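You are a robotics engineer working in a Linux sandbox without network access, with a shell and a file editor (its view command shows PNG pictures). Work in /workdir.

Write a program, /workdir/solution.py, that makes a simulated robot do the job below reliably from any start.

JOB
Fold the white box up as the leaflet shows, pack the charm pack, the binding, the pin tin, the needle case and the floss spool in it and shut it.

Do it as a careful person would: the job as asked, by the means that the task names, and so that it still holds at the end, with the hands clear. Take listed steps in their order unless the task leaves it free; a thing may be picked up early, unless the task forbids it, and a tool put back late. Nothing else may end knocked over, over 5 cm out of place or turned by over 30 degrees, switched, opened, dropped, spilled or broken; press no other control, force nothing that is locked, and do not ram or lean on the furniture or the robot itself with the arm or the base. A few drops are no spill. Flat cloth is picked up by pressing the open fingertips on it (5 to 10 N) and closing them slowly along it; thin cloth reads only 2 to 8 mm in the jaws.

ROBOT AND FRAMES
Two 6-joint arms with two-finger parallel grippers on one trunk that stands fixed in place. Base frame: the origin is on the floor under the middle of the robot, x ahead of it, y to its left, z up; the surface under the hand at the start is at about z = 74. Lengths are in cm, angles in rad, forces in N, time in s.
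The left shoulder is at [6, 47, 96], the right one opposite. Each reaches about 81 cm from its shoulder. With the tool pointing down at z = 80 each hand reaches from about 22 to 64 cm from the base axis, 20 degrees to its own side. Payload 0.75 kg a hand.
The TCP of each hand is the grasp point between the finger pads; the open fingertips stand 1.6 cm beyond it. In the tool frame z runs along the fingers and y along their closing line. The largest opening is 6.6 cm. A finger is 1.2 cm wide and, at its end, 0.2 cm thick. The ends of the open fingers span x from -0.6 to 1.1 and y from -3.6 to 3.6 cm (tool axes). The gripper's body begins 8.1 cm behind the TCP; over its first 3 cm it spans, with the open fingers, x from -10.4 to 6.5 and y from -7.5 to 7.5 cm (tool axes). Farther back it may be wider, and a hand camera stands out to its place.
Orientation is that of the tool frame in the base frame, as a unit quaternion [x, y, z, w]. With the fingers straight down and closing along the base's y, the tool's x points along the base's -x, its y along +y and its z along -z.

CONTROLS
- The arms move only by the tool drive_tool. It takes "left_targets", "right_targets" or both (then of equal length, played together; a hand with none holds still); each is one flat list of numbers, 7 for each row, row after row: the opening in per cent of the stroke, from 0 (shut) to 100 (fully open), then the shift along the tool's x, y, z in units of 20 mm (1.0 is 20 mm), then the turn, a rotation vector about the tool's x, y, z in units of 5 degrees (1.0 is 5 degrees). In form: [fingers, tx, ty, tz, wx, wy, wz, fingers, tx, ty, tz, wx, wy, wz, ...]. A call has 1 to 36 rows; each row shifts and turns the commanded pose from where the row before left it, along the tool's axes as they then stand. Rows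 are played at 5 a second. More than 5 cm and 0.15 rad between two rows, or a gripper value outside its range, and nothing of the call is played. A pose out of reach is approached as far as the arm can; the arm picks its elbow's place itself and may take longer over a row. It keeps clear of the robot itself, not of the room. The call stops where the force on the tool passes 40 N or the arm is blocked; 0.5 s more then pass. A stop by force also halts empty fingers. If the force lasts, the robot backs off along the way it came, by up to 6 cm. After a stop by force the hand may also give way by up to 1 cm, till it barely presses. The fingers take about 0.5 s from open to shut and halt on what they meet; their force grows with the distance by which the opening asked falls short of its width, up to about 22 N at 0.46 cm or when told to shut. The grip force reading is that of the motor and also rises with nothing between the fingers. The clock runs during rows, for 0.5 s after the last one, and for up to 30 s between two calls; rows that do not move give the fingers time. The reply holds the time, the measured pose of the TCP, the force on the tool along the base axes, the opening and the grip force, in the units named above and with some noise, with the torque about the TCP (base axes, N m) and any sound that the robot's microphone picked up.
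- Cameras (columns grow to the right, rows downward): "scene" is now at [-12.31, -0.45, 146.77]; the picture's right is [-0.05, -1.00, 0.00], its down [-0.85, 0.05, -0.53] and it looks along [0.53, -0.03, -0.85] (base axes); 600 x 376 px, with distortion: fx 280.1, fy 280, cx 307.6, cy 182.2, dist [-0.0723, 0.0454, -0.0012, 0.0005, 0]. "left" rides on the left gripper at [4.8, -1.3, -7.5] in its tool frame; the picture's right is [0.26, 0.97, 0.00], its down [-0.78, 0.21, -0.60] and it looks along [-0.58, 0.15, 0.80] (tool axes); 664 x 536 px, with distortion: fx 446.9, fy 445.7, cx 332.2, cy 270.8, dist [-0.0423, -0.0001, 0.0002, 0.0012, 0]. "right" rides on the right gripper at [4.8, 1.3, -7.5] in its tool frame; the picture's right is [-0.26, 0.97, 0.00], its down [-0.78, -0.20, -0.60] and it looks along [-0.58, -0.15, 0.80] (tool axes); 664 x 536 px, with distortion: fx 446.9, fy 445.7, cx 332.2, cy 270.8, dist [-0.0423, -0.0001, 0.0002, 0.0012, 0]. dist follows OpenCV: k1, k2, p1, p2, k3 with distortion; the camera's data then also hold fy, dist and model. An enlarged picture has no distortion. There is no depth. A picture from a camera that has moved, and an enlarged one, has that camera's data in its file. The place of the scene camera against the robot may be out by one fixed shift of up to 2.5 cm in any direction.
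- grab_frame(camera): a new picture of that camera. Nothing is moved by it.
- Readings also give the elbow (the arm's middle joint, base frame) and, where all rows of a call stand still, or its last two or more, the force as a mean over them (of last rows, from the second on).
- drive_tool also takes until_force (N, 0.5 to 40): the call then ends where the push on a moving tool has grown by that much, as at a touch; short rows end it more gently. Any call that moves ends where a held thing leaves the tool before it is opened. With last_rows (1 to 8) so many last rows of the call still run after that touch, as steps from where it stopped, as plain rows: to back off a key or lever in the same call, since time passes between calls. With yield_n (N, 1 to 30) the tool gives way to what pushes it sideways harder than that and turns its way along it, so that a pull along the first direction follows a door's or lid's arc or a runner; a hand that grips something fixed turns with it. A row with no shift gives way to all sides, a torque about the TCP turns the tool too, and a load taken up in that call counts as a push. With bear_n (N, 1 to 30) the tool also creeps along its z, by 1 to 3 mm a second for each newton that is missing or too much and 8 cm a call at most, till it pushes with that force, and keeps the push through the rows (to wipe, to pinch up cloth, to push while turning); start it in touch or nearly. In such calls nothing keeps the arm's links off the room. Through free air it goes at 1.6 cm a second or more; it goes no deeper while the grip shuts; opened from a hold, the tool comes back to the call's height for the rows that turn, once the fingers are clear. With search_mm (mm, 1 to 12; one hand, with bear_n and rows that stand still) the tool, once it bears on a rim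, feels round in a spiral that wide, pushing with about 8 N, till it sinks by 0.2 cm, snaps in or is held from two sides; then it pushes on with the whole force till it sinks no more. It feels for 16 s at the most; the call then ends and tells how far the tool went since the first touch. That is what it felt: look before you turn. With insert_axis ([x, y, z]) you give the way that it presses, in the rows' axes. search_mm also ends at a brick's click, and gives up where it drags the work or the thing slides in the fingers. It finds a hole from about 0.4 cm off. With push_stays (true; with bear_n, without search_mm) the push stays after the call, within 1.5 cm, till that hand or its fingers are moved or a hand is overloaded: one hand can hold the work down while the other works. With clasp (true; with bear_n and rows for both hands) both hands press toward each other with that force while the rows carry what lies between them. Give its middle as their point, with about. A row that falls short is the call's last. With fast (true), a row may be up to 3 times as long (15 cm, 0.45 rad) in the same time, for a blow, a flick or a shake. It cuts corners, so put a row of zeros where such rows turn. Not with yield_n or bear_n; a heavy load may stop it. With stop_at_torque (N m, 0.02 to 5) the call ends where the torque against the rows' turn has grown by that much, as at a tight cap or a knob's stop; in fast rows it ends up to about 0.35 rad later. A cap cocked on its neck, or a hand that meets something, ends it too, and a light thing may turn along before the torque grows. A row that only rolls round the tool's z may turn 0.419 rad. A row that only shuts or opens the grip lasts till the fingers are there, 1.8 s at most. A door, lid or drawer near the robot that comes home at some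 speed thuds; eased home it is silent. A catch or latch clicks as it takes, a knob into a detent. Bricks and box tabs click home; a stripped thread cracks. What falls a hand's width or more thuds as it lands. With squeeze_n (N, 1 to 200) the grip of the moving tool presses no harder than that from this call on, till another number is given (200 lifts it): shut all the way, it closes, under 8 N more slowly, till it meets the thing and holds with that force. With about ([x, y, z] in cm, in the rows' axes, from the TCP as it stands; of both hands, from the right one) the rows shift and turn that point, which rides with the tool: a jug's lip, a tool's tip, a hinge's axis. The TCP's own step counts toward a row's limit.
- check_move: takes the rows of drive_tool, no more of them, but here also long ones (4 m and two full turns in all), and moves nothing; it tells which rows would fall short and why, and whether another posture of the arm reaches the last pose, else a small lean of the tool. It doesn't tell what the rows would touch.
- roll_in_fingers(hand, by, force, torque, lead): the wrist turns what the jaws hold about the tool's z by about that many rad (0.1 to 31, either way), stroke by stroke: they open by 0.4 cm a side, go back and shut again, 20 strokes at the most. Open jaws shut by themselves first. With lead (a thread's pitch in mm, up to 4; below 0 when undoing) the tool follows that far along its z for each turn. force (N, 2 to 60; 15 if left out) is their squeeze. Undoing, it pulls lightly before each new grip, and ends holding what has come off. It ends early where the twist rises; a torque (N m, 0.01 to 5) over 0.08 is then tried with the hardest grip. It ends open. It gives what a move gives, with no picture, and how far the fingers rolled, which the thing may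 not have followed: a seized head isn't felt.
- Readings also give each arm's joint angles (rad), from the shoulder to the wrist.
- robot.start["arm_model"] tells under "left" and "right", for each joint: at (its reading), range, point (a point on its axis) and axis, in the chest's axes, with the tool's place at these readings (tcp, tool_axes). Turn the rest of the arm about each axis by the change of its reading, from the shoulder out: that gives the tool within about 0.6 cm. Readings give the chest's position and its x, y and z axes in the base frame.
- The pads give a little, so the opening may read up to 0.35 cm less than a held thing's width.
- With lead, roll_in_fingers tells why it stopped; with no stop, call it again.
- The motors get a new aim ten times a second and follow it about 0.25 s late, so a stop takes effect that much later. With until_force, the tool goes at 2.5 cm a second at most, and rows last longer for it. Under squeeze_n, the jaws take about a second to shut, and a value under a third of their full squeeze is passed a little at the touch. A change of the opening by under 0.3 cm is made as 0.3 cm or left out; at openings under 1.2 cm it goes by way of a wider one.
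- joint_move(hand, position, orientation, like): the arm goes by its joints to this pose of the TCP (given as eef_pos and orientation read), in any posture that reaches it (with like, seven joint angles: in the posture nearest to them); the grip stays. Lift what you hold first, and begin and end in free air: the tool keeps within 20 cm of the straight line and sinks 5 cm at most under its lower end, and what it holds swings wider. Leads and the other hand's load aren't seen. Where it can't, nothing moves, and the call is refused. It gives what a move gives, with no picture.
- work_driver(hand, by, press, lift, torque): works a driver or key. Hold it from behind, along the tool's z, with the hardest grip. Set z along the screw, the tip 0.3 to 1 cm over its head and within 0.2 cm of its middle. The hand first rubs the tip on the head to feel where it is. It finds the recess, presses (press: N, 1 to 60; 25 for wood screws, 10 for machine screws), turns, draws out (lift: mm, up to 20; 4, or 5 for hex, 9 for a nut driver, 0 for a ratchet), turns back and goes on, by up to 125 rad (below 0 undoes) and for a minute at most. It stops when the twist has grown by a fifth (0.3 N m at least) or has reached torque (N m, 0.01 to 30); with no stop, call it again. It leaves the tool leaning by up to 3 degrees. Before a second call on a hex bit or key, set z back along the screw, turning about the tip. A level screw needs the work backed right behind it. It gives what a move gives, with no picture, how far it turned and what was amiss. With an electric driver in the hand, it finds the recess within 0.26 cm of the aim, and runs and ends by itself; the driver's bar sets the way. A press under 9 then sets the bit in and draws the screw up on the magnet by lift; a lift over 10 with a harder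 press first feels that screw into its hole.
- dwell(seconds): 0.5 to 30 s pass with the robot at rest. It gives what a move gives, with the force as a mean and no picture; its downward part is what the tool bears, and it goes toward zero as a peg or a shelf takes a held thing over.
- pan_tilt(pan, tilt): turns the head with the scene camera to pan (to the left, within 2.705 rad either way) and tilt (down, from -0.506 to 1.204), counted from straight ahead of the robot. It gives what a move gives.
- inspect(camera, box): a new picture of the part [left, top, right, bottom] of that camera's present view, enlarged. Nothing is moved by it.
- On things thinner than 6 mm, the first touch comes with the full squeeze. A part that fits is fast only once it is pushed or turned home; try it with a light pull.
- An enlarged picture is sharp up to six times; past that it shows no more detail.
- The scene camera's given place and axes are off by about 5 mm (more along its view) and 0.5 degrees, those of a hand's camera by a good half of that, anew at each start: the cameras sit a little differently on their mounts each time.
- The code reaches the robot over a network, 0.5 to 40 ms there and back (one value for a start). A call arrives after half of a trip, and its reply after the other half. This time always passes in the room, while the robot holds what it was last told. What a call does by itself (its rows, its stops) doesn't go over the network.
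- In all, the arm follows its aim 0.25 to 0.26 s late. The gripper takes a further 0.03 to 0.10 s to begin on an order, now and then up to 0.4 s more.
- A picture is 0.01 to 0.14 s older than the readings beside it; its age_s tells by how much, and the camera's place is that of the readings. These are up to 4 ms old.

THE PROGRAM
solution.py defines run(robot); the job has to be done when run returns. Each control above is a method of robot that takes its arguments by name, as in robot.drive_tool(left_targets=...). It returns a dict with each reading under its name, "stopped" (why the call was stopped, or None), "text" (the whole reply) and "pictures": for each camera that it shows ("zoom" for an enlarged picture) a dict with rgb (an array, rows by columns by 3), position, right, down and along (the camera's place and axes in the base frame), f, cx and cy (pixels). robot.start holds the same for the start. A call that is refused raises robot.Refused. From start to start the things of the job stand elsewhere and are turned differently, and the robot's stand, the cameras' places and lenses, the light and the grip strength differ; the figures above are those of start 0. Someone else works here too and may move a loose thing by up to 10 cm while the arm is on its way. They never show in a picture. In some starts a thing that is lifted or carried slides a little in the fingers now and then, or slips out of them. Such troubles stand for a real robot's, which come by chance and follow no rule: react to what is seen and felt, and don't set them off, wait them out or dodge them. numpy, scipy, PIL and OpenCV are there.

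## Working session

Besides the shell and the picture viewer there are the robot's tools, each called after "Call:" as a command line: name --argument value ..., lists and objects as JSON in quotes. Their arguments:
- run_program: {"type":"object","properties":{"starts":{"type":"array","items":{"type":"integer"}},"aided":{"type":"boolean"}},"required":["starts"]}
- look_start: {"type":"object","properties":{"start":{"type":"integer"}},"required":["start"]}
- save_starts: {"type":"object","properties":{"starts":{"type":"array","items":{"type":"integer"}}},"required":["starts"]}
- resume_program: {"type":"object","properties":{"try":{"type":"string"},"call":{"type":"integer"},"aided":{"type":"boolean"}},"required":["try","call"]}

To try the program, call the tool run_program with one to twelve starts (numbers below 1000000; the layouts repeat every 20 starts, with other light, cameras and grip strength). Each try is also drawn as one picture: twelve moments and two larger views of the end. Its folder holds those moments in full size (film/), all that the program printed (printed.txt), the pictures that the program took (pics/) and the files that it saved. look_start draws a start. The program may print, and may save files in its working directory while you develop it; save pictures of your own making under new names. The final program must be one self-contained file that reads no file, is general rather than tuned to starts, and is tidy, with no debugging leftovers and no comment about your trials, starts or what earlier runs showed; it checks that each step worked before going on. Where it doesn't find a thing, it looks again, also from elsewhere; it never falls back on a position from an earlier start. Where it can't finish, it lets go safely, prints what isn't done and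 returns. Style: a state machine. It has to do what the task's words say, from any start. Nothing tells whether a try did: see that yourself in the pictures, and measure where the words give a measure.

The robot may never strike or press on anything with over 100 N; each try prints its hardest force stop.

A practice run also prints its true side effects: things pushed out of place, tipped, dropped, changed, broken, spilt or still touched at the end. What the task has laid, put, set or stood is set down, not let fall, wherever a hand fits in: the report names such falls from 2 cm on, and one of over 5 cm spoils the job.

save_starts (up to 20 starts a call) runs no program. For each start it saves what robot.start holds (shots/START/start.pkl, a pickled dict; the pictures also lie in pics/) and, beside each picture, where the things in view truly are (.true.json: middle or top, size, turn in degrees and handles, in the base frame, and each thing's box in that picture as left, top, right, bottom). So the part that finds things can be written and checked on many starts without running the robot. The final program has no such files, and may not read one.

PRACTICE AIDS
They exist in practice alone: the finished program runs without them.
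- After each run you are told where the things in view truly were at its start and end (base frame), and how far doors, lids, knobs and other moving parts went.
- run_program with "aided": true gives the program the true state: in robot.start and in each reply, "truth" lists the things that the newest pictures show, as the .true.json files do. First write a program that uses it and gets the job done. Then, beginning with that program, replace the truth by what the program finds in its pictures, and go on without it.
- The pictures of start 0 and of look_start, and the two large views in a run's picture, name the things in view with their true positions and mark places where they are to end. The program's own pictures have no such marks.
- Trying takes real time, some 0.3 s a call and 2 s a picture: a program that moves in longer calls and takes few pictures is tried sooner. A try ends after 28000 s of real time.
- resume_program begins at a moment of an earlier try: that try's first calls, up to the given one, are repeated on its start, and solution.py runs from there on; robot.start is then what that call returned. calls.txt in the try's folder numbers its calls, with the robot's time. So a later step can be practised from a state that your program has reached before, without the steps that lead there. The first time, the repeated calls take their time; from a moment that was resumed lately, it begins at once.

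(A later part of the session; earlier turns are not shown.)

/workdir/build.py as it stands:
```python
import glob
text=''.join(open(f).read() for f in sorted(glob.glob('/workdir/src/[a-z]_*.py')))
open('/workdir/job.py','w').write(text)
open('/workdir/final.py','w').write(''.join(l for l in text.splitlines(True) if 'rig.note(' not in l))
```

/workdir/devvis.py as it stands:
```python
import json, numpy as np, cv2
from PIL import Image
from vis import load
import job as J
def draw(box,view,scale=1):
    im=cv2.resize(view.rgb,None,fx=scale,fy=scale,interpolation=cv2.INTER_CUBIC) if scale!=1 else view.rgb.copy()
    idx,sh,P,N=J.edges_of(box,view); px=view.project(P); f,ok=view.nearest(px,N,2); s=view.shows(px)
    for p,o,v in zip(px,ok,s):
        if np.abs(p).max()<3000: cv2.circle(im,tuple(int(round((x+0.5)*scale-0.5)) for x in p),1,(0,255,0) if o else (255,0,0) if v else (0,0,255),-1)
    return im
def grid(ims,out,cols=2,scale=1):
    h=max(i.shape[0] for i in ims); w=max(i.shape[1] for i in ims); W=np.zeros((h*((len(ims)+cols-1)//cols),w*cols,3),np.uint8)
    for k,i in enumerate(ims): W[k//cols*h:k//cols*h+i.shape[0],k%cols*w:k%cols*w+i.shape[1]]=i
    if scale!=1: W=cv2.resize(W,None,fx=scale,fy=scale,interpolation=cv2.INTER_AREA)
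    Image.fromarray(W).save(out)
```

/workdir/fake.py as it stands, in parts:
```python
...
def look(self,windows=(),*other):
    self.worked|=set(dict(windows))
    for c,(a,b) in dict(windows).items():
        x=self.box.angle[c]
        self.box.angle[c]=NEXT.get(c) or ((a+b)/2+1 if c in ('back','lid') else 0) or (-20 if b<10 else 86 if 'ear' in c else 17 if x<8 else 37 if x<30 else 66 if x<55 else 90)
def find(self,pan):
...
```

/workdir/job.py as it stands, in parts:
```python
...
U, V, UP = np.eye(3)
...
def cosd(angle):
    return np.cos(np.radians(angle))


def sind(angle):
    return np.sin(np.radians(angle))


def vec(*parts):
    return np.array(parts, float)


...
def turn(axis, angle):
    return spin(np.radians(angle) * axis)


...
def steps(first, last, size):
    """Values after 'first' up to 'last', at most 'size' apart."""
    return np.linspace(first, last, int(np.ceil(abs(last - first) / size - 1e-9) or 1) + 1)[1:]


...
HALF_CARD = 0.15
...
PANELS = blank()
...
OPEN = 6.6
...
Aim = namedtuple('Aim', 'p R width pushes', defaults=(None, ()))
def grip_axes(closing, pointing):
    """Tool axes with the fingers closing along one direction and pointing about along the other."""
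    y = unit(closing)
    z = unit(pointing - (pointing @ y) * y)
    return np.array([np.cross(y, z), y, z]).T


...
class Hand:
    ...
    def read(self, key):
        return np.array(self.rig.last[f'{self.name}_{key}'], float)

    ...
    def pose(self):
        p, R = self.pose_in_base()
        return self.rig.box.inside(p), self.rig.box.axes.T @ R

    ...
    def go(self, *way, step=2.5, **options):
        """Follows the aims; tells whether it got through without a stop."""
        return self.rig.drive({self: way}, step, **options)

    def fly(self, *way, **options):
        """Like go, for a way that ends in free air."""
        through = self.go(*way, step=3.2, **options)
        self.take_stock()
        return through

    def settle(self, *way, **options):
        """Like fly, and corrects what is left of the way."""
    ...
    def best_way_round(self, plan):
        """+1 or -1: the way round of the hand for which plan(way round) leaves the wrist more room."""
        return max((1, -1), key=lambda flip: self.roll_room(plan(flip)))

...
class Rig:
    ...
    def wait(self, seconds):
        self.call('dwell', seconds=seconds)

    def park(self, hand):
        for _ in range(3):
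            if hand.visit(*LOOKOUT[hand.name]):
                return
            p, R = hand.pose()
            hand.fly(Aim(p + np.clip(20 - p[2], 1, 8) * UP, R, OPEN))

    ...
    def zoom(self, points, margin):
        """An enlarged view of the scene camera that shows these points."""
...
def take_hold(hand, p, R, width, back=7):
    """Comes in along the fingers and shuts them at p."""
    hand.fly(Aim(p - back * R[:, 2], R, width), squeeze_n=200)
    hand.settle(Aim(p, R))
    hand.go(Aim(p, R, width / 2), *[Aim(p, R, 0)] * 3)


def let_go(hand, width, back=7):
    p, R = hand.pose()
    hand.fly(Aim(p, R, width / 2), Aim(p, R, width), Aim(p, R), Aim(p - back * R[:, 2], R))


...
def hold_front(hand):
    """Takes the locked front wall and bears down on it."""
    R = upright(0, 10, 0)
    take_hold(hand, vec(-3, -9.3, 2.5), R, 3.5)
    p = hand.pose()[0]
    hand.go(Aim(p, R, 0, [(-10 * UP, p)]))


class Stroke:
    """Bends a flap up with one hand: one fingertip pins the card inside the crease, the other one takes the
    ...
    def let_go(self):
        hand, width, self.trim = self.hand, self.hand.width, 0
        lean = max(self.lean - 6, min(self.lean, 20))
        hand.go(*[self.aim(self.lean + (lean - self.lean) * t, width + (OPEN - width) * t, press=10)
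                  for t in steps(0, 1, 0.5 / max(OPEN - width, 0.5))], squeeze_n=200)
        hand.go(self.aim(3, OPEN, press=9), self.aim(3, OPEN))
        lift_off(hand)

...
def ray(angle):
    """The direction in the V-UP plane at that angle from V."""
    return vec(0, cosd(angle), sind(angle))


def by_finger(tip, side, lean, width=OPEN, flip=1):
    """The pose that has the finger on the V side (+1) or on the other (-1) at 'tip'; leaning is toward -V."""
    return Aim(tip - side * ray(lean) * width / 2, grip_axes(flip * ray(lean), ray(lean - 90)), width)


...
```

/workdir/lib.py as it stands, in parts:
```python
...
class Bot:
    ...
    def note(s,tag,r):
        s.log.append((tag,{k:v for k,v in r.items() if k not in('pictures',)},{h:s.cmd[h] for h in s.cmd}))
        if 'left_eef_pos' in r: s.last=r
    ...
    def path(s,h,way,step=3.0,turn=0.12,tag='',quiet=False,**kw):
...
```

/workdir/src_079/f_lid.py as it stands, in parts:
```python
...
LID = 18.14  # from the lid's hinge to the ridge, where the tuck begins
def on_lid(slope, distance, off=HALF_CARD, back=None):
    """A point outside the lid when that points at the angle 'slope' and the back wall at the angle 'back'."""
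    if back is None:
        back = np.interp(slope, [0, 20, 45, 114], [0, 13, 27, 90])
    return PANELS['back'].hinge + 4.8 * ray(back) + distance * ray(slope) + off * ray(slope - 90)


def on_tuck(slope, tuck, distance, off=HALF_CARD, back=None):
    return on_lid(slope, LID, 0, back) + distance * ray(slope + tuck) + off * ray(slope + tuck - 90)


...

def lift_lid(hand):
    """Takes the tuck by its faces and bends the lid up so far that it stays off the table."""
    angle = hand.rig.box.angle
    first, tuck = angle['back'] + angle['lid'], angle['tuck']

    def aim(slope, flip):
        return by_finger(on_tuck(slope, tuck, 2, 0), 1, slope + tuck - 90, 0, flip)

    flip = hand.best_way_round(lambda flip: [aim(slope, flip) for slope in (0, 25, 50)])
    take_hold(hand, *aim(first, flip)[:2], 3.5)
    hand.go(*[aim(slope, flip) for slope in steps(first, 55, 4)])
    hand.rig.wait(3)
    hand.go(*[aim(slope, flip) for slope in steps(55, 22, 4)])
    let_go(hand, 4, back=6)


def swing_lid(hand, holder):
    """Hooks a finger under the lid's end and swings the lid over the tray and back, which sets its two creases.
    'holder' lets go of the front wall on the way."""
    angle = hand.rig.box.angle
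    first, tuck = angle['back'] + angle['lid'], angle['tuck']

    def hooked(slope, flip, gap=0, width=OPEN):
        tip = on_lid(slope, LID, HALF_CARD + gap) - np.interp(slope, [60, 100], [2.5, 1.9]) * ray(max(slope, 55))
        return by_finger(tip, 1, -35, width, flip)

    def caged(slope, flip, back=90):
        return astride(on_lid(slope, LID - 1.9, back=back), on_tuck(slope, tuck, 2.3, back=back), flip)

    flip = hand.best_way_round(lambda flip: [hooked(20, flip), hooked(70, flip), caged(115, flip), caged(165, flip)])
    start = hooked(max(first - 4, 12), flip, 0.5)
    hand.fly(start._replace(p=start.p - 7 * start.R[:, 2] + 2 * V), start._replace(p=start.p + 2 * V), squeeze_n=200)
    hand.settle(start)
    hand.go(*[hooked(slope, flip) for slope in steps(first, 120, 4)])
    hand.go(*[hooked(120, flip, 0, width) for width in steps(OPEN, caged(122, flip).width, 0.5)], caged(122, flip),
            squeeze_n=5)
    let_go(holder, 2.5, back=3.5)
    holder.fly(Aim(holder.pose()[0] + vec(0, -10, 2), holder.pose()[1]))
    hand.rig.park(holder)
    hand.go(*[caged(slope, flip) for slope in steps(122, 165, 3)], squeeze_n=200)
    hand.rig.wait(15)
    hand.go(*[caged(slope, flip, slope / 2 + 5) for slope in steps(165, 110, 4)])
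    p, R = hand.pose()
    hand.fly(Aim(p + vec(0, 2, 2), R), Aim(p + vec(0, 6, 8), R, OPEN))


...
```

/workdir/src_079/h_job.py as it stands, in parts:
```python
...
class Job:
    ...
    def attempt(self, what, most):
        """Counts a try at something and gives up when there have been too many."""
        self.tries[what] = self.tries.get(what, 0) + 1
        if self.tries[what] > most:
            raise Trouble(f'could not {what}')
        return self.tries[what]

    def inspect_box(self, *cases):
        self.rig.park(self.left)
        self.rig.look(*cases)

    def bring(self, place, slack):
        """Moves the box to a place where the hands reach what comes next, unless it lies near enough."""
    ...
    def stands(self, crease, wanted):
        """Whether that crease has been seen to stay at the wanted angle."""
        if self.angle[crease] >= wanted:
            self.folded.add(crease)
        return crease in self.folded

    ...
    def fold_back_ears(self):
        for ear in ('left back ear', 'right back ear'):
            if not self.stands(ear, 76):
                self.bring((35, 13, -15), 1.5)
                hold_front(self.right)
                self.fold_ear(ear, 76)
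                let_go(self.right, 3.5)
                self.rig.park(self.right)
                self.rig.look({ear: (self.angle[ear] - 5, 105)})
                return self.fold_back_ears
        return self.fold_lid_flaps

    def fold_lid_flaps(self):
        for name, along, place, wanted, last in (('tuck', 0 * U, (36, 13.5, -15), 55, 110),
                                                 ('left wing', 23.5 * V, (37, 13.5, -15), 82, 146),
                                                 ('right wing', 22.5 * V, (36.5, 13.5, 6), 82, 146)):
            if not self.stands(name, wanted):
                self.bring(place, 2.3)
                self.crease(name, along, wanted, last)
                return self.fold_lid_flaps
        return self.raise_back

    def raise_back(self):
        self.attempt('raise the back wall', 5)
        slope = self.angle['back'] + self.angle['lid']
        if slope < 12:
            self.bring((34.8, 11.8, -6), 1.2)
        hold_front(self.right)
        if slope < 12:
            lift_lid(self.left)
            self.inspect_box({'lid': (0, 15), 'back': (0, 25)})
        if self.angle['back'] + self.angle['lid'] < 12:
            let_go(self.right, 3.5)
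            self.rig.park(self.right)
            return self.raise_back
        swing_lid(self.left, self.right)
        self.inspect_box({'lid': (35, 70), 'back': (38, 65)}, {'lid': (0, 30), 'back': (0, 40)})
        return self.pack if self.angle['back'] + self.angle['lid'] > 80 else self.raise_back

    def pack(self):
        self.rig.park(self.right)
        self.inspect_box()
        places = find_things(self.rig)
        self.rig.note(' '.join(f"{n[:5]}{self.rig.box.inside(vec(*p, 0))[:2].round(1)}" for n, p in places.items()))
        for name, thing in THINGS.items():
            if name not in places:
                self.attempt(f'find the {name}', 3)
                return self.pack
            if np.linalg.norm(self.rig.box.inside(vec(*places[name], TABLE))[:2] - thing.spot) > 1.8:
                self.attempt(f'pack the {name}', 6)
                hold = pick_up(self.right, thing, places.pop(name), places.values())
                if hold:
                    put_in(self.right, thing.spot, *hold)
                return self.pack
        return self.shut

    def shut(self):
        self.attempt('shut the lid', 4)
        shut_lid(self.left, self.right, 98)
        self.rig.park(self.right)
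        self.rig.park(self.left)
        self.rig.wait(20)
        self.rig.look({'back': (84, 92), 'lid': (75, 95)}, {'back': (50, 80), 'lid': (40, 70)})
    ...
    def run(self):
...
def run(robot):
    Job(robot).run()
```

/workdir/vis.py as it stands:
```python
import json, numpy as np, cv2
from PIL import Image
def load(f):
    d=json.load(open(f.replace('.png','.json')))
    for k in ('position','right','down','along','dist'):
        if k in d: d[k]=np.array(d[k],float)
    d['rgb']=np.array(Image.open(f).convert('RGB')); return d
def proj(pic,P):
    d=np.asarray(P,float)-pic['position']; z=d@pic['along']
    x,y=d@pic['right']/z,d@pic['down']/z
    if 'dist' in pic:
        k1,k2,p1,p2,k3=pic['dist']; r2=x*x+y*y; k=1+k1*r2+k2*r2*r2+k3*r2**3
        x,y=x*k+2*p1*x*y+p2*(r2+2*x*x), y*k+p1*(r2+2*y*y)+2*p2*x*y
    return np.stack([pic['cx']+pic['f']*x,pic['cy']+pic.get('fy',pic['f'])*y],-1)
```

View /workdir/v/g.png

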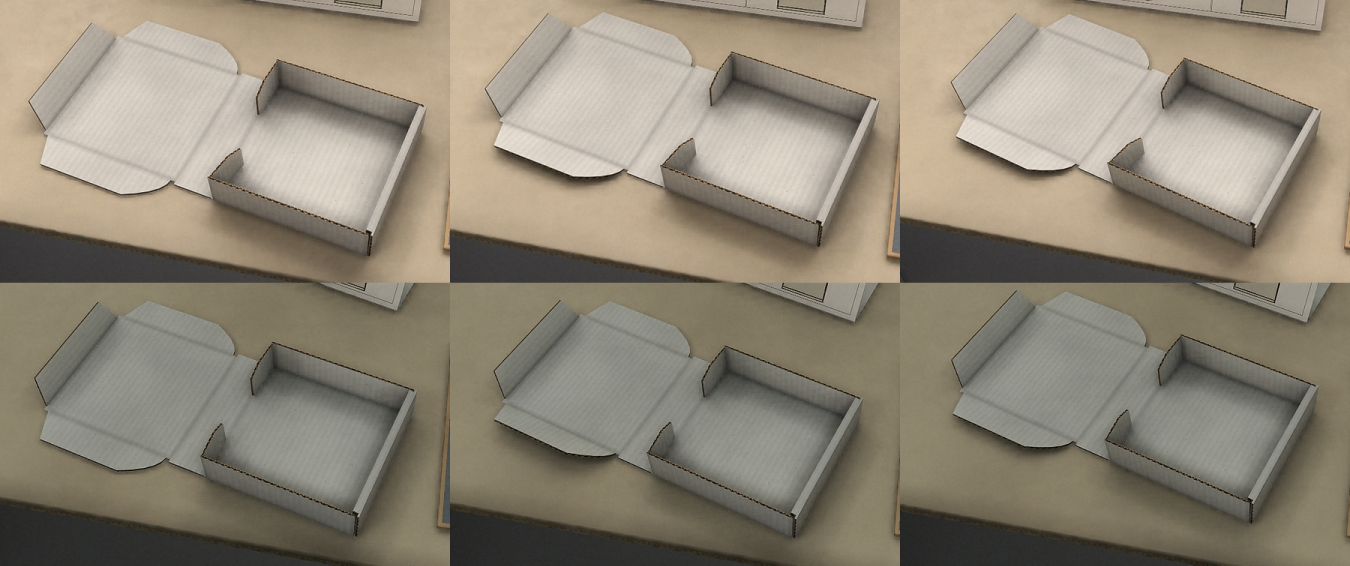

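```bash
cd /workdir && python3 - <<'EOF'
s=open('src/f_lid.py').read()
a=s.index('def lift_lid(hand):'); b=s.index('def swing_lid')
s=s[:a]+'''def lift_lid(hand, last):
    """Slips a finger under the lifted edge of the tuck, swings the lid up to the slope 'last' and lets it back."""
    angle = hand.rig.box.angle
    first = angle['back'] + angle['lid']
    edge = on_tuck(first, angle['tuck'], 3.9, 0, angle['back'])

    def under(v, z, flip):
        return by_finger(vec(0, edge[1] + v, max(edge[2] - 2.5, 0) + z), 1, -55, OPEN, flip)

    def hooked(slope, flip, gap=0):
        return by_finger(on_lid(slope, LID - 1, HALF_CARD + gap), 1, np.interp(slope, [35, 100], [-55, -25]), OPEN, flip)

    flip = hand.best_way_round(lambda flip: [under(0, 0, flip), hooked(60, flip), hooked(last, flip)])
    hand.fly(under(2, 9, flip), squeeze_n=200)
    hand.settle(under(1.5, 1, flip))
    hand.go(*[under(v, z, flip) for v, z in ((1.2, 0.05), (-1, 0.05), (-4.5, 0.7))], step=0.5)
    hand.go(*[hooked(slope, flip) for slope in steps(max(first, 6), last, 4)])
    hand.rig.wait(10)
    hand.go(*[hooked(slope, flip) for slope in steps(last, 50, 5)])
    p, R = hand.pose()
    hand.fly(Aim(p - 9 * R[:, 2], R))


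def fold_wing(hand, wing, last):
    """Takes a wing of the raised lid by its faces, at its upper end, and swings it round to the angle 'last'."""
    angle, side = hand.rig.box.angle, PANELS[wing].out
    slope = angle['back'] + angle['lid']
    hinge = on_lid(slope, 14.7, 0, angle['back']) + 8.58 * side

    def aim(bent):
        out = side * cosd(bent) + ray(slope + 90) * sind(bent)
        tilt = np.interp(bent, [0, 140], [10, 30])
        R = grip_axes(np.cross(out, ray(slope)), -ray(slope) * cosd(tilt) - out * sind(tilt))
        return Aim(hinge + 2.7 * out, R @ turn(UP, 180) if R[:, 0] @ out > 0 else R)

    first = aim(angle[wing])
    hand.fly(Aim(first.p + 12 * ray(slope) + 3 * side, first.R, 3.6))
    take_hold(hand, first.p, first.R, 3.6, back=6)
    for low, high in zip([angle[wing], 30, 60, 90, 110, 130], [30, 60, 90, 110, 130, last]):
        if high > low:
            hand.go(*[aim(bent) for bent in steps(low, high, 5)])
            hand.rig.note(f'{high} moment {hand.read("moment")}')
    hand.rig.wait(10)
    hand.go(*[aim(bent) for bent in steps(last, 85, 5.5)])
    let_go(hand, 3, back=9)


def fold_tuck(hand, last):
    """Takes the tuck of the raised lid by its faces and bends it to the angle 'last', while the lid dips."""
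    angle = hand.rig.box.angle
    first, back = angle['back'] + angle['lid'], angle['back']

    def aim(tuck, flip):
        dip = max(first + tuck - 100, 0) * (first + last - 140) / (first + last - 100)
        return by_finger(on_tuck(first - dip, tuck, 1.5, 0, back - dip / 2), 1, first - dip + tuck - 90, 0, flip)

    flip = hand.best_way_round(lambda flip: [aim(tuck, flip) for tuck in (0, 60, last)])
    take_hold(hand, *aim(angle['tuck'], flip)[:2], 3.5)
    hand.go(*[aim(tuck, flip)._replace(width=0.6) for tuck in steps(angle['tuck'], last, 5)])
    hand.rig.wait(5)
    hand.go(*[aim(tuck, flip)._replace(width=0.6) for tuck in steps(last, 60, 5)])
    let_go(hand, 3.5)


'''+s[b:]
open('src/f_lid.py','w').write(s)
s=open('src/h_job.py').read()
a=s.index('    def fold_lid_flaps(self):'); b=s.index('    def pack(self):')
s=s[:a]+'''    def raise_back(self):
        slope = self.angle['back'] + self.angle['lid']
        if slope > 35:
            return self.fold_wings
        self.bring((34.8, 11.8, -6), 1.2)
        if slope < 4 and self.angle['tuck'] < 10:
            self.attempt('lift the edge of the tuck', 6)
            Stroke(self.left, 'tuck', 0 * U).run(0)
            self.inspect_box({'tuck': (0, 35)})
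        else:
            self.attempt('raise the back wall', 4)
            hold_front(self.right)
            lift_lid(self.left, 130)
            self.leave_front()
            self.inspect_box({'back': (35, 60), 'lid': (0, 35), 'tuck': (0, 35)}, {'back': (0, 20), 'tuck': (0, 35)})
        return self.raise_back

    def leave_front(self):
        let_go(self.right, 3.5)
        self.rig.park(self.right)

    def fold_wings(self):
        for wing in ('left wing', 'right wing'):
            if not self.stands(wing, 78):
                last = 148 + 6 * (self.attempt(f'fold the {wing}', 4) - 1)
                hold_front(self.right)
                fold_wing(self.left, wing, last)
                self.leave_front()
                self.inspect_box({**self.about('back', 'lid', 'tuck'), wing: (self.angle[wing] - 5, 105)})
                return self.fold_wings
        return self.fold_tuck

    def about(self, *creases):
        return {crease: (self.angle[crease] - 12, self.angle[crease] + 12) for crease in creases}

    def fold_tuck(self):
        if self.angle['tuck'] > 48:
            return self.set_lid
        last = 115 + 8 * (self.attempt('fold the tuck', 4) - 1)
        hold_front(self.right)
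        fold_tuck(self.left, last)
        self.leave_front()
        self.inspect_box({**self.about('back', 'lid'), 'tuck': (self.angle['tuck'] - 5, 80)})
        return self.fold_tuck

    def set_lid(self):
        if self.angle['back'] + self.angle['lid'] > 85:
            return self.pack
        self.attempt('crease the hinge of the lid', 4)
        hold_front(self.right)
        swing_lid(self.left, self.right)
        self.inspect_box({'lid': (35, 70), 'back': (38, 65)}, self.about('back', 'lid'))
        return self.set_lid

'''+s[b:]
s=s.replace("        return self.fold_lid_flaps\n","        return self.raise_back\n")
open('src/h_job.py','w').write(s)
s=open('fake.py').read()
s=s.replace("-20 if b<10 else 86 if 'ear' in c","-20 if b<10 else 86 if 'ear' in c or 'wing' in c else (60 if b>70 else 14) if c=='tuck'")
open('fake.py','w').write(s)
EOF
python3 build.py; python3 fake.py
```

```text
   IK miss [ 23.   36.4 102.3] 0.0 [ 0.13 -0.74  2.32  0.4   1.37 -3.12]
[379] fold_wing:1072 l p=[-14.7  23.4  28.3] e=[-0.4  0.2 -0. ] F=[0 0 0] w=3.6 g=0 | 
   IK miss [ 23.3  35.7 100.4] 0.0 [ 0.17 -0.72  2.37  0.4   1.29 -3.11]
[380] take_hold:755 l p=[-12.3  20.8  22.3] e=[ 0.  -0.1 -0.4] F=[0 0 0] w=3.6 g=0 | 
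   IK miss [25.1 32.6 93.8] 0.0 [ 0.34 -0.54  2.5   0.42  0.96 -3.08]
[381] take_hold:756 l p=[-11.3  18.6  17.3] e=[-0.  0.  0.] F=[0 0 0] w=3.6 g=0 | 
   IK miss [25.5 31.5 91.3] 0.0 [ 0.39 -0.47  2.55  0.45  0.82 -3.09]
[382] take_hold:757 l p=[-11.3  18.6  17.3] e=[ 0. -0.  0.] F=[0 0 0] w=0.0 g=0 | 
None 482 [0. 0. 0.] 
sim time 947.6000000000009
```

```bash
cd /workdir && python3 - <<'EOF'
s=open('src/f_lid.py').read()
s=s.replace('''    def aim(bent):
        out = side * cosd(bent) + ray(slope + 90) * sind(bent)
        tilt = np.interp(bent, [0, 140], [10, 30])
        R = grip_axes(np.cross(out, ray(slope)), -ray(slope) * cosd(tilt) - out * sind(tilt))
        return Aim(hinge + 2.7 * out, R @ turn(UP, 180) if R[:, 0] @ out > 0 else R)

    first = aim(angle[wing])
''','''    def aim(bent, flip):
        out = side * cosd(bent) + ray(slope + 90) * sind(bent)
        tilt = np.interp(bent, [0, 140], [10, 30])
        return Aim(hinge + 2.7 * out,
                   grip_axes(flip * np.cross(out, ray(slope)), -ray(slope) * cosd(tilt) - out * sind(tilt)))

    flip = hand.best_way_round(lambda flip: [aim(bent, flip) for bent in (0, 50, 100, 150)])
    first = aim(angle[wing], flip)
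''').replace("[aim(bent) for bent","[aim(bent, flip) for bent")
open('src/f_lid.py','w').write(s)
EOF
python3 build.py; python3 fake.py; cat > solution.py <<'EOF'
import sys; sys.path.insert(0,'/workdir')
import dev
def run(robot): dev.run(robot,first='raise_back',until='fold_tuck')
EOF
```

```text
None 482 [0. 0. 0.] 
sim time 942.6000000000009
```

Call:
resume_program --try "runs/079_start0" --call 378 --aided true

```text
start 0: the program ran to its end; ended at 959 s after 137 calls; force stops 4, the hardest at 40 N; side effects: none; picture: runs/081_start0/film.png
truly, at the start (base frame, cm): white box middle [43.1, 22.2, 74.1], turned -6.0 degrees; charm pack middle [52.4, -8.8, 75.7], turned -86.0 degrees; white box inside top [43.1, 22.4, 74.3], turned -6.0 degrees; binding middle [47.4, -16.4, 75.9], turned -90.0 degrees; pin tin middle [42.4, -8.4, 75.7], turned -90.0 degrees; needle case middle [33.4, -10.0, 75.6], turned -96.0 degrees; floss spool middle [37.9, -16.9, 76.0], turned -90.0 degrees; white box left side middle [31.6, 23.5, 74.1], turned to 0.0 degrees (shut 90.0, open 0.0); white box front wall middle [41.8, 10.2, 74.1], turned to -0.0 degrees (shut 90.0, open 0.0); white box wall top middle [41.5, 7.5, 74.1], turned to -0.0 degrees (shut 90.0, open 0.0); white box left front ear middle [30.3, 11.3, 74.1], turned to -0.0 degrees (shut 90.0, open 0.0); white box back wall middle [44.5, 34.2, 74.1], turned to -0.0 degrees (shut 90.0, open 0.0); white box right side middle [54.6, 20.9, 74.1], turned to 0.0 degrees (shut 90.0, open 0.0); white box inner wall middle [41.2, 4.8, 74.1], turned to 0.0 degrees (shut 90.0, open 0.0); white box left back ear middle [33.0, 35.4, 74.1], turned to 0.0 degrees (shut 90.0, open 0.0); white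 box right front ear middle [53.2, 8.8, 74.1], turned to -0.0 degrees (shut 90.0, open 0.0)
truly, at the end (base frame, cm): white box middle [34.8, 12.1, 74.1], turned -7.0 degrees; charm pack middle [52.4, -8.8, 75.7], turned -86.0 degrees; white box inside top [34.8, 12.3, 74.3], turned -7.0 degrees; binding middle [47.4, -16.4, 75.9], turned -90.0 degrees; pin tin middle [42.4, -8.4, 75.7], turned -90.0 degrees; needle case middle [33.4, -10.0, 75.6], turned -96.0 degrees; floss spool middle [37.9, -16.9, 76.0], turned -90.0 degrees; white box lid flap middle [37.7, 36.8, 93.9], turned to -5.0 degrees (shut 90.0, open 0.0); white box lid middle [37.0, 30.4, 84.9], turned to 13.9 degrees (shut 90.0, open 0.0); white box left lid wing middle [28.0, 30.1, 86.2], turned to 86.0 degrees (shut 90.0, open 0.0); white box right lid wing middle [45.6, 28.0, 86.2], turned to 84.2 degrees (shut 90.0, open 0.0); white box back wall middle [36.1, 23.5, 75.8], turned to 41.5 degrees (shut 90.0, open 0.0); white box left back ear middle [29.5, 22.3, 76.6], turned to 85.2 degrees (shut 90.0, open 0.0); white box right back ear middle [42.3, 20.7, 76.6], turned to 87.6 degrees (shut 90.0, open 0.0); kit box parts board middle [43.4, -12.4, 74.4], turned -90.0 degrees; white box left side middle [25.7, 13.2, 76.6], turned to 89.1 degrees (shut 90.0, open 0.0)
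truly, parts that move: white box left side turns from 90 (shut) to 0 (open) degrees: 0 at the start, 0 to 156.1 on the way, 89.1 at the end; white box front wall turns from 90 (shut) to 0 (open) degrees: -0 at the start, -0.8 to 90.6 on the way, 89.5 at the end; white box wall top turns from 90 (shut) to 0 (open) degrees: -0 at the start, -0.2 to 97.1 on the way, 79.9 at the end; white box left front ear turns from 90 (shut) to 0 (open) degrees: -0 at the start, -58.2 to 146.6 on the way, 89.6 at the end; white box back wall turns from 90 (shut) to 0 (open) degrees: -0 at the start, -1.1 to 41.5 on the way, 41.5 at the end; white box right side turns from 90 (shut) to 0 (open) degrees: 0 at the start, 0 to 149.7 on the way, 89.7 at the end; white box inner wall turns from 90 (shut) to 0 (open) degrees: 0 at the start, -0.3 to 109.6 on the way, 99.1 at the end; white box left back ear turns from 90 (shut) to 0 (open) degrees: 0 at the start, -58.6 to 142 on the way, 85.2 at the end
resumed (np.float64(0.0), -79, '079_start0', 378)
fold_tuck 515 [34.8 12.1 -7. ] Ls=89 Fw=90 Wt=80 LF=90 Bw=42 Rs=90 Iw=99 LB=85 RF=90 LW=86 Lid=14 RB=88 RW=84 Tk=-5
```

```bash
cd /workdir && python3 show.py 081 | cut -c1-600; python3 show.py 081 379 515 | grep -E 'lift_lid|fold_wing|#|STOP' | cut -c1-165
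```

```text
##### 081_start0
raise_back: @378 mv Fw90(+2) Iw99(+1) LB83(+0) LF90(-3) Ls89(+0) RB88(-1) RF90(-3) Rs88(+1) E0.1,0.5,1.1 !392F @397 !404F Tk7(+0) @409 mv Tk7(-4) !424F @429 mv Tk20(+0)^51 @449 mv Tk20(-4) Bw40(+2)^91 LB85(+2) Lid18(-2)^40 Tk20(+1) @473
fold_wings: @473 [30 moment [-0.02  0.25 -0.57]] [60 moment [-0.27 -0.01 -0.33]] [90 moment [-0.4  -0.09 -0.13]] [110 moment [-0.25 -0.29 -0.16]] [130 moment [-0.06 -0.36 -0.23]] [148 moment [ 0.14 -0.63 -0.48]] LW86(-3)^146 Lid14(-3)^24 Tk-5(+8)^6 E0.1,0.8,1.1 @494 [30 moment [-0.12  0.09  0.39]] [60 moment [-0.23  0.13  0.41]] [90 moment [-0.24  0.19  0.24]] [110 moment [-0.15  0.33  0.19]] [130 moment [-0.05  0.42  0.01]] [148 moment [0.3  0.81 0.41]] RW84(+2)^142 @515
== END fold_tuck 515
##### 081_start0
[392] roll_edge l p=[0.1 34. 0.3] e=[-0. 0.6 -1.7] F=[-1 1 2] w=4.59 g=6 STOP in row 3 (left hand): the force on the tool passed its limit at 40 N (the readings | bo
[404] roll_edge l p=[0.1 32.3 1.2] e=[0.1 -1. -0.8] F=[2 -1 0] w=4.72 g=0 STOP in row 12 (left hand): the force on the tool passed its limit at 40 N (the reading | b
[424] roll_edge l p=[0.2 32.4 1.] e=[0.1 -0.9 -0.9] F=[3 -1 0] w=4.72 g=0 STOP in row 10 (left hand): the force on the tool passed its limit at 40 N (the reading | b
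[463] lift_lid l p=[0.1 36.3 11.8] e=[0.1 -0.2 0.1] F=[-6 -4 1] w=6.57 g=0 | 
[464] lift_lid l p=[0. 35.9 3.7] e=[0. -0.1 0.] F=[-4 -2 3] w=6.57 g=0 | 
[465] lift_lid l p=[-0.2 30. 3.3] e=[-0.2 0.1 -0.1] F=[4 3 -6] w=6.57 g=0 | Bw=2 Lid=2 Tk=24 
[466] lift_lid l p=[-0.2 -3.8 18.9] e=[-0.2 0.5 -0.7] F=[-8 8 0] w=6.57 g=1 | box[34.7 11.6 -6.] tilt1 Bw=91 Lid=40 Tk=22 
[467] lift_lid dwell | tilt1 Tk=20 
[468] lift_lid l p=[-0.4 22.7 18.1] e=[-0.4 0.1 -0.1] F=[1 0 4] w=6.57 g=0 | Bw=42 Lid=18 
[469] lift_lid l p=[-0.6 29.4 24.1] e=[-0.3 -0. -0.1] F=[0 -1 -5] w=6.57 g=0 | 
== fold_wings @473
[478] fold_wing l p=[-14.3 27.3 26.3] e=[-0. -0.1 0.3] F=[4 0 2] w=3.56 g=0 | 
[482] fold_wing l p=[-11. 19.8 16.6] e=[-0.1 -0.1 0.] F=[-4 4 -3] w=0.23 g=22 | Bw=43 LW=26 
 # 30 moment [-0.02 0.25 -0.57]
[483] fold_wing l p=[-10. 19. 16.8] e=[-0.1 -0.1 -0.2] F=[-5 3 -4] w=0.23 g=22 | Bw=38 LW=58 Lid=24 
 # 60 moment [-0.27 -0.01 -0.33]
[484] fold_wing l p=[-8.7 18.5 17.2] e=[-0.1 -0.2 -0.] F=[-7 -1 -2] w=0.2 g=22 | Bw=39 LW=89 
 # 90 moment [-0.4 -0.09 -0.13]
[485] fold_wing l p=[-7.6 18.6 17.1] e=[0. -0.2 -0.] F=[-7 1 -2] w=0.2 g=22 | box[34.8 11.7 -7.] Bw=38 LW=109 
 # 110 moment [-0.25 -0.29 -0.16]
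[486] fold_wing l p=[-6.7 19.2 16.9] e=[0.1 -0. 0.] F=[-8 1 -1] w=0.2 g=22 | Bw=39 LW=129 Lid=22 Tk=6 
 # 130 moment [-0.06 -0.36 -0.23]
[487] fold_wing l p=[-6.2 19.9 16.6] e=[0.1 0.1 0.] F=[-9 3 0] w=0.23 g=22 | LW=146 Lid=20 Tk=-30 
 # 148 moment [0.14 -0.63 -0.48]
[488] fold_wing dwell | Bw=42 Lid=17 
[489] fold_wing l p=[-8.5 19.2 17.3] e=[0.3 0.5 0.] F=[7 -1 0] w=0.2 g=22 | Bw=45 LW=86 Lid=12 Tk=-5 
== fold_wings @494
[499] fold_wing l p=[14.5 28.4 25.4] e=[0.2 -0. 0.] F=[-12 -2 -2] w=3.63 g=0 | 
[503] fold_wing l p=[11.2 20.6 16.1] e=[0.2 0.2 -0.2] F=[2 0 -5] w=0.23 g=22 | Bw=39 RW=26 
 # 30 moment [-0.12 0.09 0.39]
[504] fold_wing l p=[10.2 19.7 16.7] e=[0.3 0. -0.2] F=[12 -2 -1] w=0.23 g=22 | Lid=18 RW=57 
 # 60 moment [-0.23 0.13 0.41]
[505] fold_wing l p=[8.7 19.1 17.] e=[0.1 -0.2 -0.1] F=[12 -3 -1] w=0.2 g=22 | Bw=38 Lid=21 RW=88 
 # 90 moment [-0.24 0.19 0.24]
[506] fold_wing l p=[7.7 19.3 16.9] e=[0. -0.1 -0.] F=[10 -2 0] w=0.2 g=22 | box[34.8 12.3 -6.] RW=109 
 # 110 moment [-0.15 0.33 0.19]
[507] fold_wing l p=[6.9 19.8 16.6] e=[0. -0. -0.1] F=[9 -3 -1] w=0.23 g=22 | RW=128 
 # 130 moment [-0.05 0.42 0.01]
[508] fold_wing l p=[6.5 21. 16.2] e=[0.2 0.7 -0.2] F=[11 0 -1] w=0.26 g=22 | Bw=42 Lid=13 RW=142 Tk=-29 
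 # 148 moment [0.3 0.81 0.41]
[509] fold_wing dwell | 
[510] fold_wing l p=[8.9 20. 16.9] e=[0.1 0.7 -0.2] F=[-10 2 -2] w=0.2 g=22 | box[34.8 12.2 -7.] tilt1 Bw=45 Lid=10 RW=84 Tk=-5 
== fold_wings @515
```

```bash
cd /workdir && python3 - <<'EOF'
s=open('src/f_lid.py').read()
a=s.index('def lift_lid('); b=s.index('def fold_wing')
s=s[:a]+'''def lift_lid(hand, holder, last):
    """'holder' tips the box till the lid's end is off the table; the other hand slips a finger under it, swings
    the lid up to the slope 'last' and lets it back."""
    angle = hand.rig.box.angle
    first, foot, (grip, axes) = angle['back'] + angle['lid'], vec(0, -9.8, 0), holder.pose()
    tilt = max(8 - first / 2, 0)
    edge = foot + turn(U, tilt) @ (on_tuck(first, angle['tuck'], 3.9, 0, angle['back']) - foot) - 2.3 * UP

    def tipped(by, press):
        return Aim(foot + turn(U, by) @ (grip - foot), turn(U, by) @ axes, 0, [(-press * UP, grip)])

    def under(v, z, flip):
        return by_finger(edge + vec(0, v, z), 1, -55, OPEN, flip)

    def hooked(slope, flip):
        return by_finger(on_lid(slope, LID - 1), 1, np.interp(slope, [35, 100], [-55, -25]), OPEN, flip)

    flip = hand.best_way_round(lambda flip: [under(0, 0, flip), hooked(60, flip), hooked(last, flip)])
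    holder.go(*[tipped(by, 2) for by in steps(0, tilt, 1.5)])
    hand.fly(under(5.5, 8, flip), squeeze_n=200)
    hand.settle(under(5, -2.8, flip))
    hand.go(under(-3.5, -2.4, flip), hooked(max(first, 15), flip), step=1)
    holder.go(*[tipped(by, 2) for by in steps(tilt, 0, 1.5)], tipped(0, 10))
    hand.go(*[hooked(slope, flip) for slope in steps(max(first, 15), last, 4)])
    hand.rig.wait(10)
    hand.go(*[hooked(slope, flip) for slope in steps(last, 50, 5)])
    p, R = hand.pose()
    hand.fly(Aim(p - 9 * R[:, 2], R))


'''+s[b:]
s=s.replace('''    for low, high in zip([angle[wing], 30, 60, 90, 110, 130], [30, 60, 90, 110, 130, last]):
        if high > low:
            hand.go(*[aim(bent, flip) for bent in steps(low, high, 5)])
            hand.rig.note(f'{high} moment {hand.read("moment")}')
''','''    hand.go(*[aim(bent, flip) for bent in steps(angle[wing], last, 5)])
''')
open('src/f_lid.py','w').write(s)
s=open('src/h_job.py').read()
a=s.index('    def raise_back(self):'); b=s.index('    def leave_front(self):')
s=s[:a]+'''    def raise_back(self):
        if self.angle['back'] + self.angle['lid'] > 35:
            return self.fold_wings
        self.attempt('raise the back wall', 4)
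        self.bring((34.8, 11.8, -6), 1.2)
        hold_front(self.right)
        lift_lid(self.left, self.right, 130)
        self.leave_front()
        self.inspect_box({'back': (30, 55), 'lid': (5, 30), **self.about('tuck')}, self.about('back', 'lid', 'tuck'))
        return self.raise_back

'''+s[b:]
open('src/h_job.py','w').write(s)
EOF
python3 build.py; python3 fake.py; sed -i "s/until='fold_tuck'/until='pack'/" solution.py
```

```text
None 462 [0. 0. 0.] 
sim time 920.8000000000008
```

Call:
resume_program --try "runs/079_start0" --call 378 --aided true

```text
start 0: the program ran to its end; ended at 874 s after 77 calls; force stops 0; side effects: none; picture: runs/082_start0/film.png
truly, at the start (base frame, cm): white box middle [43.1, 22.2, 74.1], turned -6.0 degrees; charm pack middle [52.4, -8.8, 75.7], turned -86.0 degrees; white box inside top [43.1, 22.4, 74.3], turned -6.0 degrees; binding middle [47.4, -16.4, 75.9], turned -90.0 degrees; pin tin middle [42.4, -8.4, 75.7], turned -90.0 degrees; needle case middle [33.4, -10.0, 75.6], turned -96.0 degrees; floss spool middle [37.9, -16.9, 76.0], turned -90.0 degrees; white box left side middle [31.6, 23.5, 74.1], turned to 0.0 degrees (shut 90.0, open 0.0); white box front wall middle [41.8, 10.2, 74.1], turned to -0.0 degrees (shut 90.0, open 0.0); white box wall top middle [41.5, 7.5, 74.1], turned to -0.0 degrees (shut 90.0, open 0.0); white box left front ear middle [30.3, 11.3, 74.1], turned to -0.0 degrees (shut 90.0, open 0.0); white box back wall middle [44.5, 34.2, 74.1], turned to -0.0 degrees (shut 90.0, open 0.0); white box right side middle [54.6, 20.9, 74.1], turned to 0.0 degrees (shut 90.0, open 0.0); white box inner wall middle [41.2, 4.8, 74.1], turned to 0.0 degrees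 (shut 90.0, open 0.0); white box left back ear middle [33.0, 35.4, 74.1], turned to 0.0 degrees (shut 90.0, open 0.0); white box right front ear middle [53.2, 8.8, 74.1], turned to -0.0 degrees (shut 90.0, open 0.0)
truly, at the end (base frame, cm): white box middle [34.7, 12.4, 74.1], turned -10.0 degrees; charm pack middle [52.4, -8.8, 75.7], turned -86.0 degrees; white box inside top [34.8, 12.5, 74.3], turned -10.0 degrees; binding middle [47.4, -16.4, 75.9], turned -90.0 degrees; pin tin middle [42.4, -8.4, 75.7], turned -90.0 degrees; needle case middle [33.4, -10.0, 75.6], turned -96.0 degrees; floss spool middle [37.9, -16.9, 76.0], turned -90.0 degrees; white box lid flap middle [40.2, 43.2, 85.7], turned to -14.7 degrees (shut 90.0, open 0.0); white box left lid wing middle [29.7, 34.8, 81.6], turned to 86.0 degrees (shut 90.0, open 0.0); white box lid middle [38.5, 34.0, 79.9], turned to 28.1 degrees (shut 90.0, open 0.0); white box right lid wing middle [47.2, 31.7, 81.6], turned to 84.2 degrees (shut 90.0, open 0.0); white box left back ear middle [30.0, 23.0, 76.6], turned to 83.3 degrees (shut 90.0, open 0.0); white box right back ear middle [42.8, 20.5, 76.6], turned to 87.5 degrees (shut 90.0, open 0.0); white box back wall middle [36.8, 24.2, 74.4], turned to 6.4 degrees (shut 90.0, open 0.0); kit box parts board middle [43.4, -12.4, 74.4], turned -90.0 degrees; white box left side middle [25.7, 14.0, 76.6], turned to 89.2 degrees (shut 90.0, open 0.0)
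truly, parts that move: white box left side turns from 90 (shut) to 0 (open) degrees: 0 at the start, 0 to 89.7 on the way, 89.2 at the end; white box front wall turns from 90 (shut) to 0 (open) degrees: -0 at the start, -0 to 90.5 on the way, 89.5 at the end; white box wall top turns from 90 (shut) to 0 (open) degrees: -0 at the start, -0 to 79.9 on the way, 79.4 at the end; white box left front ear turns from 90 (shut) to 0 (open) degrees: -0 at the start, -0 to 90 on the way, 89.6 at the end; white box back wall turns from 90 (shut) to 0 (open) degrees: -0 at the start, -0.1 to 41.3 on the way, 6.4 at the end; white box right side turns from 90 (shut) to 0 (open) degrees: 0 at the start, 0 to 88.9 on the way, 88.8 at the end; white box inner wall turns from 90 (shut) to 0 (open) degrees: 0 at the start, 0 to 101.2 on the way, 99.6 at the end; white box left back ear turns from 90 (shut) to 0 (open) degrees: 0 at the start, 0 to 85.5 on the way, 83.3 at the end
resumed (np.float64(0.0), -79, '079_start0', 378)
FAILED Trouble('the box is not to be seen')
fold_tuck 455 [ 34.7  12.4 -10. ] Ls=89 Fw=90 Wt=79 LF=90 Bw=6 Rs=89 Iw=100 LB=83 RF=90 LW=86 Lid=28 RB=88 RW=84 Tk=-15
```

```bash
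cd /workdir && python3 show.py 082 | cut -c1-600; python3 show.py 082 379 615 | grep -E 'lift_lid|fold_tuck|swing|#|STOP' | cut -c1-165
```

```text
##### 082_start0
raise_back: @378 mv Fw90(+2) Iw99(+1) LB83(+0) LF90(-3) Ls89(+0) RB88(-1) RF90(-3) Rs89(+0) E0.1,0.5,1.0 Bw42(+0)^91 LB86(-1) Lid19(-1)^40 @402
fold_wings: @402 Bw42(+4) LW86(-3)^144 Lid15(-5) RB87(+4) Tk-15(+16) E0.2,0.9,0.7 @420 RW84(+2)^145 @437
fold_tuck: @437
job.Trouble: the box is not to be seen
##### 082_start0
[390] lift_lid r p=[-2.9 -9.6 2.3] e=[0. 0. -0.] F=[4 11 0] w=0.86 g=22 | tilt8 
[391] lift_lid l p=[0.2 39.2 14.9] e=[0.2 -0.5 -0.1] F=[-6 -4 1] w=6.6 g=0 | tilt8 
[392] lift_lid l p=[-0. 39.1 4.3] e=[-0. -0. 0.1] F=[-4 -4 3] w=6.6 g=0 | tilt8 Lid=-1 
[393] lift_lid l p=[-0.1 29.2 7.7] e=[-0.1 0.1 -0.2] F=[6 3 -6] w=6.6 g=0 | box[34.9 11.2 -7.] tilt8 Lid=2 
[394] lift_lid r p=[-2.9 -9.4 2.2] e=[-0. -0. -0.] F=[-1 -8 11] w=0.86 g=22 | box[35. 11.4 -7.] tilt1 Bw=15 Lid=7 
[395] lift_lid l p=[0. -3.8 18.4] e=[0. 0.5 -1.2] F=[-7 7 0] w=6.6 g=0 | tilt1 Bw=91 Lid=40 Tk=1 
[396] lift_lid dwell | box[35. 11.4 -8.] tilt1 
[397] lift_lid l p=[-0.1 22.8 17.8] e=[-0.1 0.1 -0.3] F=[1 0 2] w=6.6 g=0 | Bw=44 Lid=19 
[398] lift_lid l p=[-0.3 29.4 23.7] e=[-0.1 0. -0.2] F=[0 0 -5] w=6.6 g=0 | Bw=42 LB=86 
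== fold_tuck @437
[446] fold_tuck l p=[-0.1 28.1 10.9] e=[-0.1 -0.9 -0.3] F=[-3 1 2] w=0.59 g=0 | Bw=7 Lid=28 Tk=-15 
[447] fold_tuck dwell | 
[448] fold_tuck l p=[-0.1 23.7 18.2] e=[-0.1 -1. -0.3] F=[0 -1 -4] w=0.59 g=0 | 
 File "/workdir/job.py", line 1514, in fold_tuck
```

```bash
cd /workdir && python3 show.py 082 436 448 | cut -c1-200; python3 - <<'EOF'
import glob,numpy as np
from PIL import Image
from devvis import grid
f=sorted(glob.glob('/workdir/runs/082_start0/pics/*zoom.png'))
grid([np.array(Image.open(x).convert('RGB')) for x in f[-6:-2]],'/workdir/v/g.png',2,1)
EOF
```

```text
##### 082_start0
 LOOK 1.0s place=[34.7 13. -9.] err=[0.13 1.02 1.03] Bw=46(+5) Fw=91(+1) Iw=100(+0) LB=85(-0) LF=86(-3) Ls=89(-0) LW=83(-3) Lid=9(-6) RB=92(+5) RF=87(-2) Rs=90(+1) RW=86(
== fold_wings @437
== fold_tuck @437
[438] take_hold r p=[-4. -9.3 9.2] e=[0.2 -0. -0.2] F=[-2 -13 0] w=3.5 g=0 | 
[439] take_hold r p=[-2.9 -9.3 2.6] e=[0.1 -0. 0.1] F=[0 1 3] w=3.5 g=0 | 
[440] take_hold r p=[-2.9 -9.4 2.3] e=[0.1 -0.1 -0.2] F=[-2 -11 3] w=0.86 g=22 | box[34.8 12.6 -10.1] Iw=101 
[441] hold_front r p=[-2.9 -9.4 2.2] e=[0. -0. -0.] F=[2 7 14] w=0.86 g=21 | 
[442] take_hold l p=[-0.1 27.9 25.5] e=[-0.1 -0. -0.2] F=[-1 -1 1] w=3.46 g=0 | Bw=40 Lid=16 
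[443] take_hold l p=[0.2 25.2 20.1] e=[0.2 1. 0.4] F=[-2 6 9] w=3.5 g=0 | Bw=10 Lid=50 Tk=-26 
[444] take_hold l p=[0.1 24.3 19.8] e=[0.1 0.1 0.1] F=[-1 6 9] w=3.46 g=1 | Bw=-1 Lid=64 Tk=-30 
[445] take_hold l p=[0.2 23.9 19.8] e=[0.2 -0.2 0.1] F=[2 6 7] w=0.0 g=16 | Lid=70 Tk=-34 
[446] fold_tuck l p=[-0.1 28.1 10.9] e=[-0.1 -0.9 -0.3] F=[-3 1 2] w=0.59 g=0 | Bw=7 Lid=28 Tk=-15 
[447] fold_tuck dwell | 
[448] fold_tuck l p=[-0.1 23.7 18.2] e=[-0.1 -1. -0.3] F=[0 -1 -4] w=0.59 g=0 | 
```

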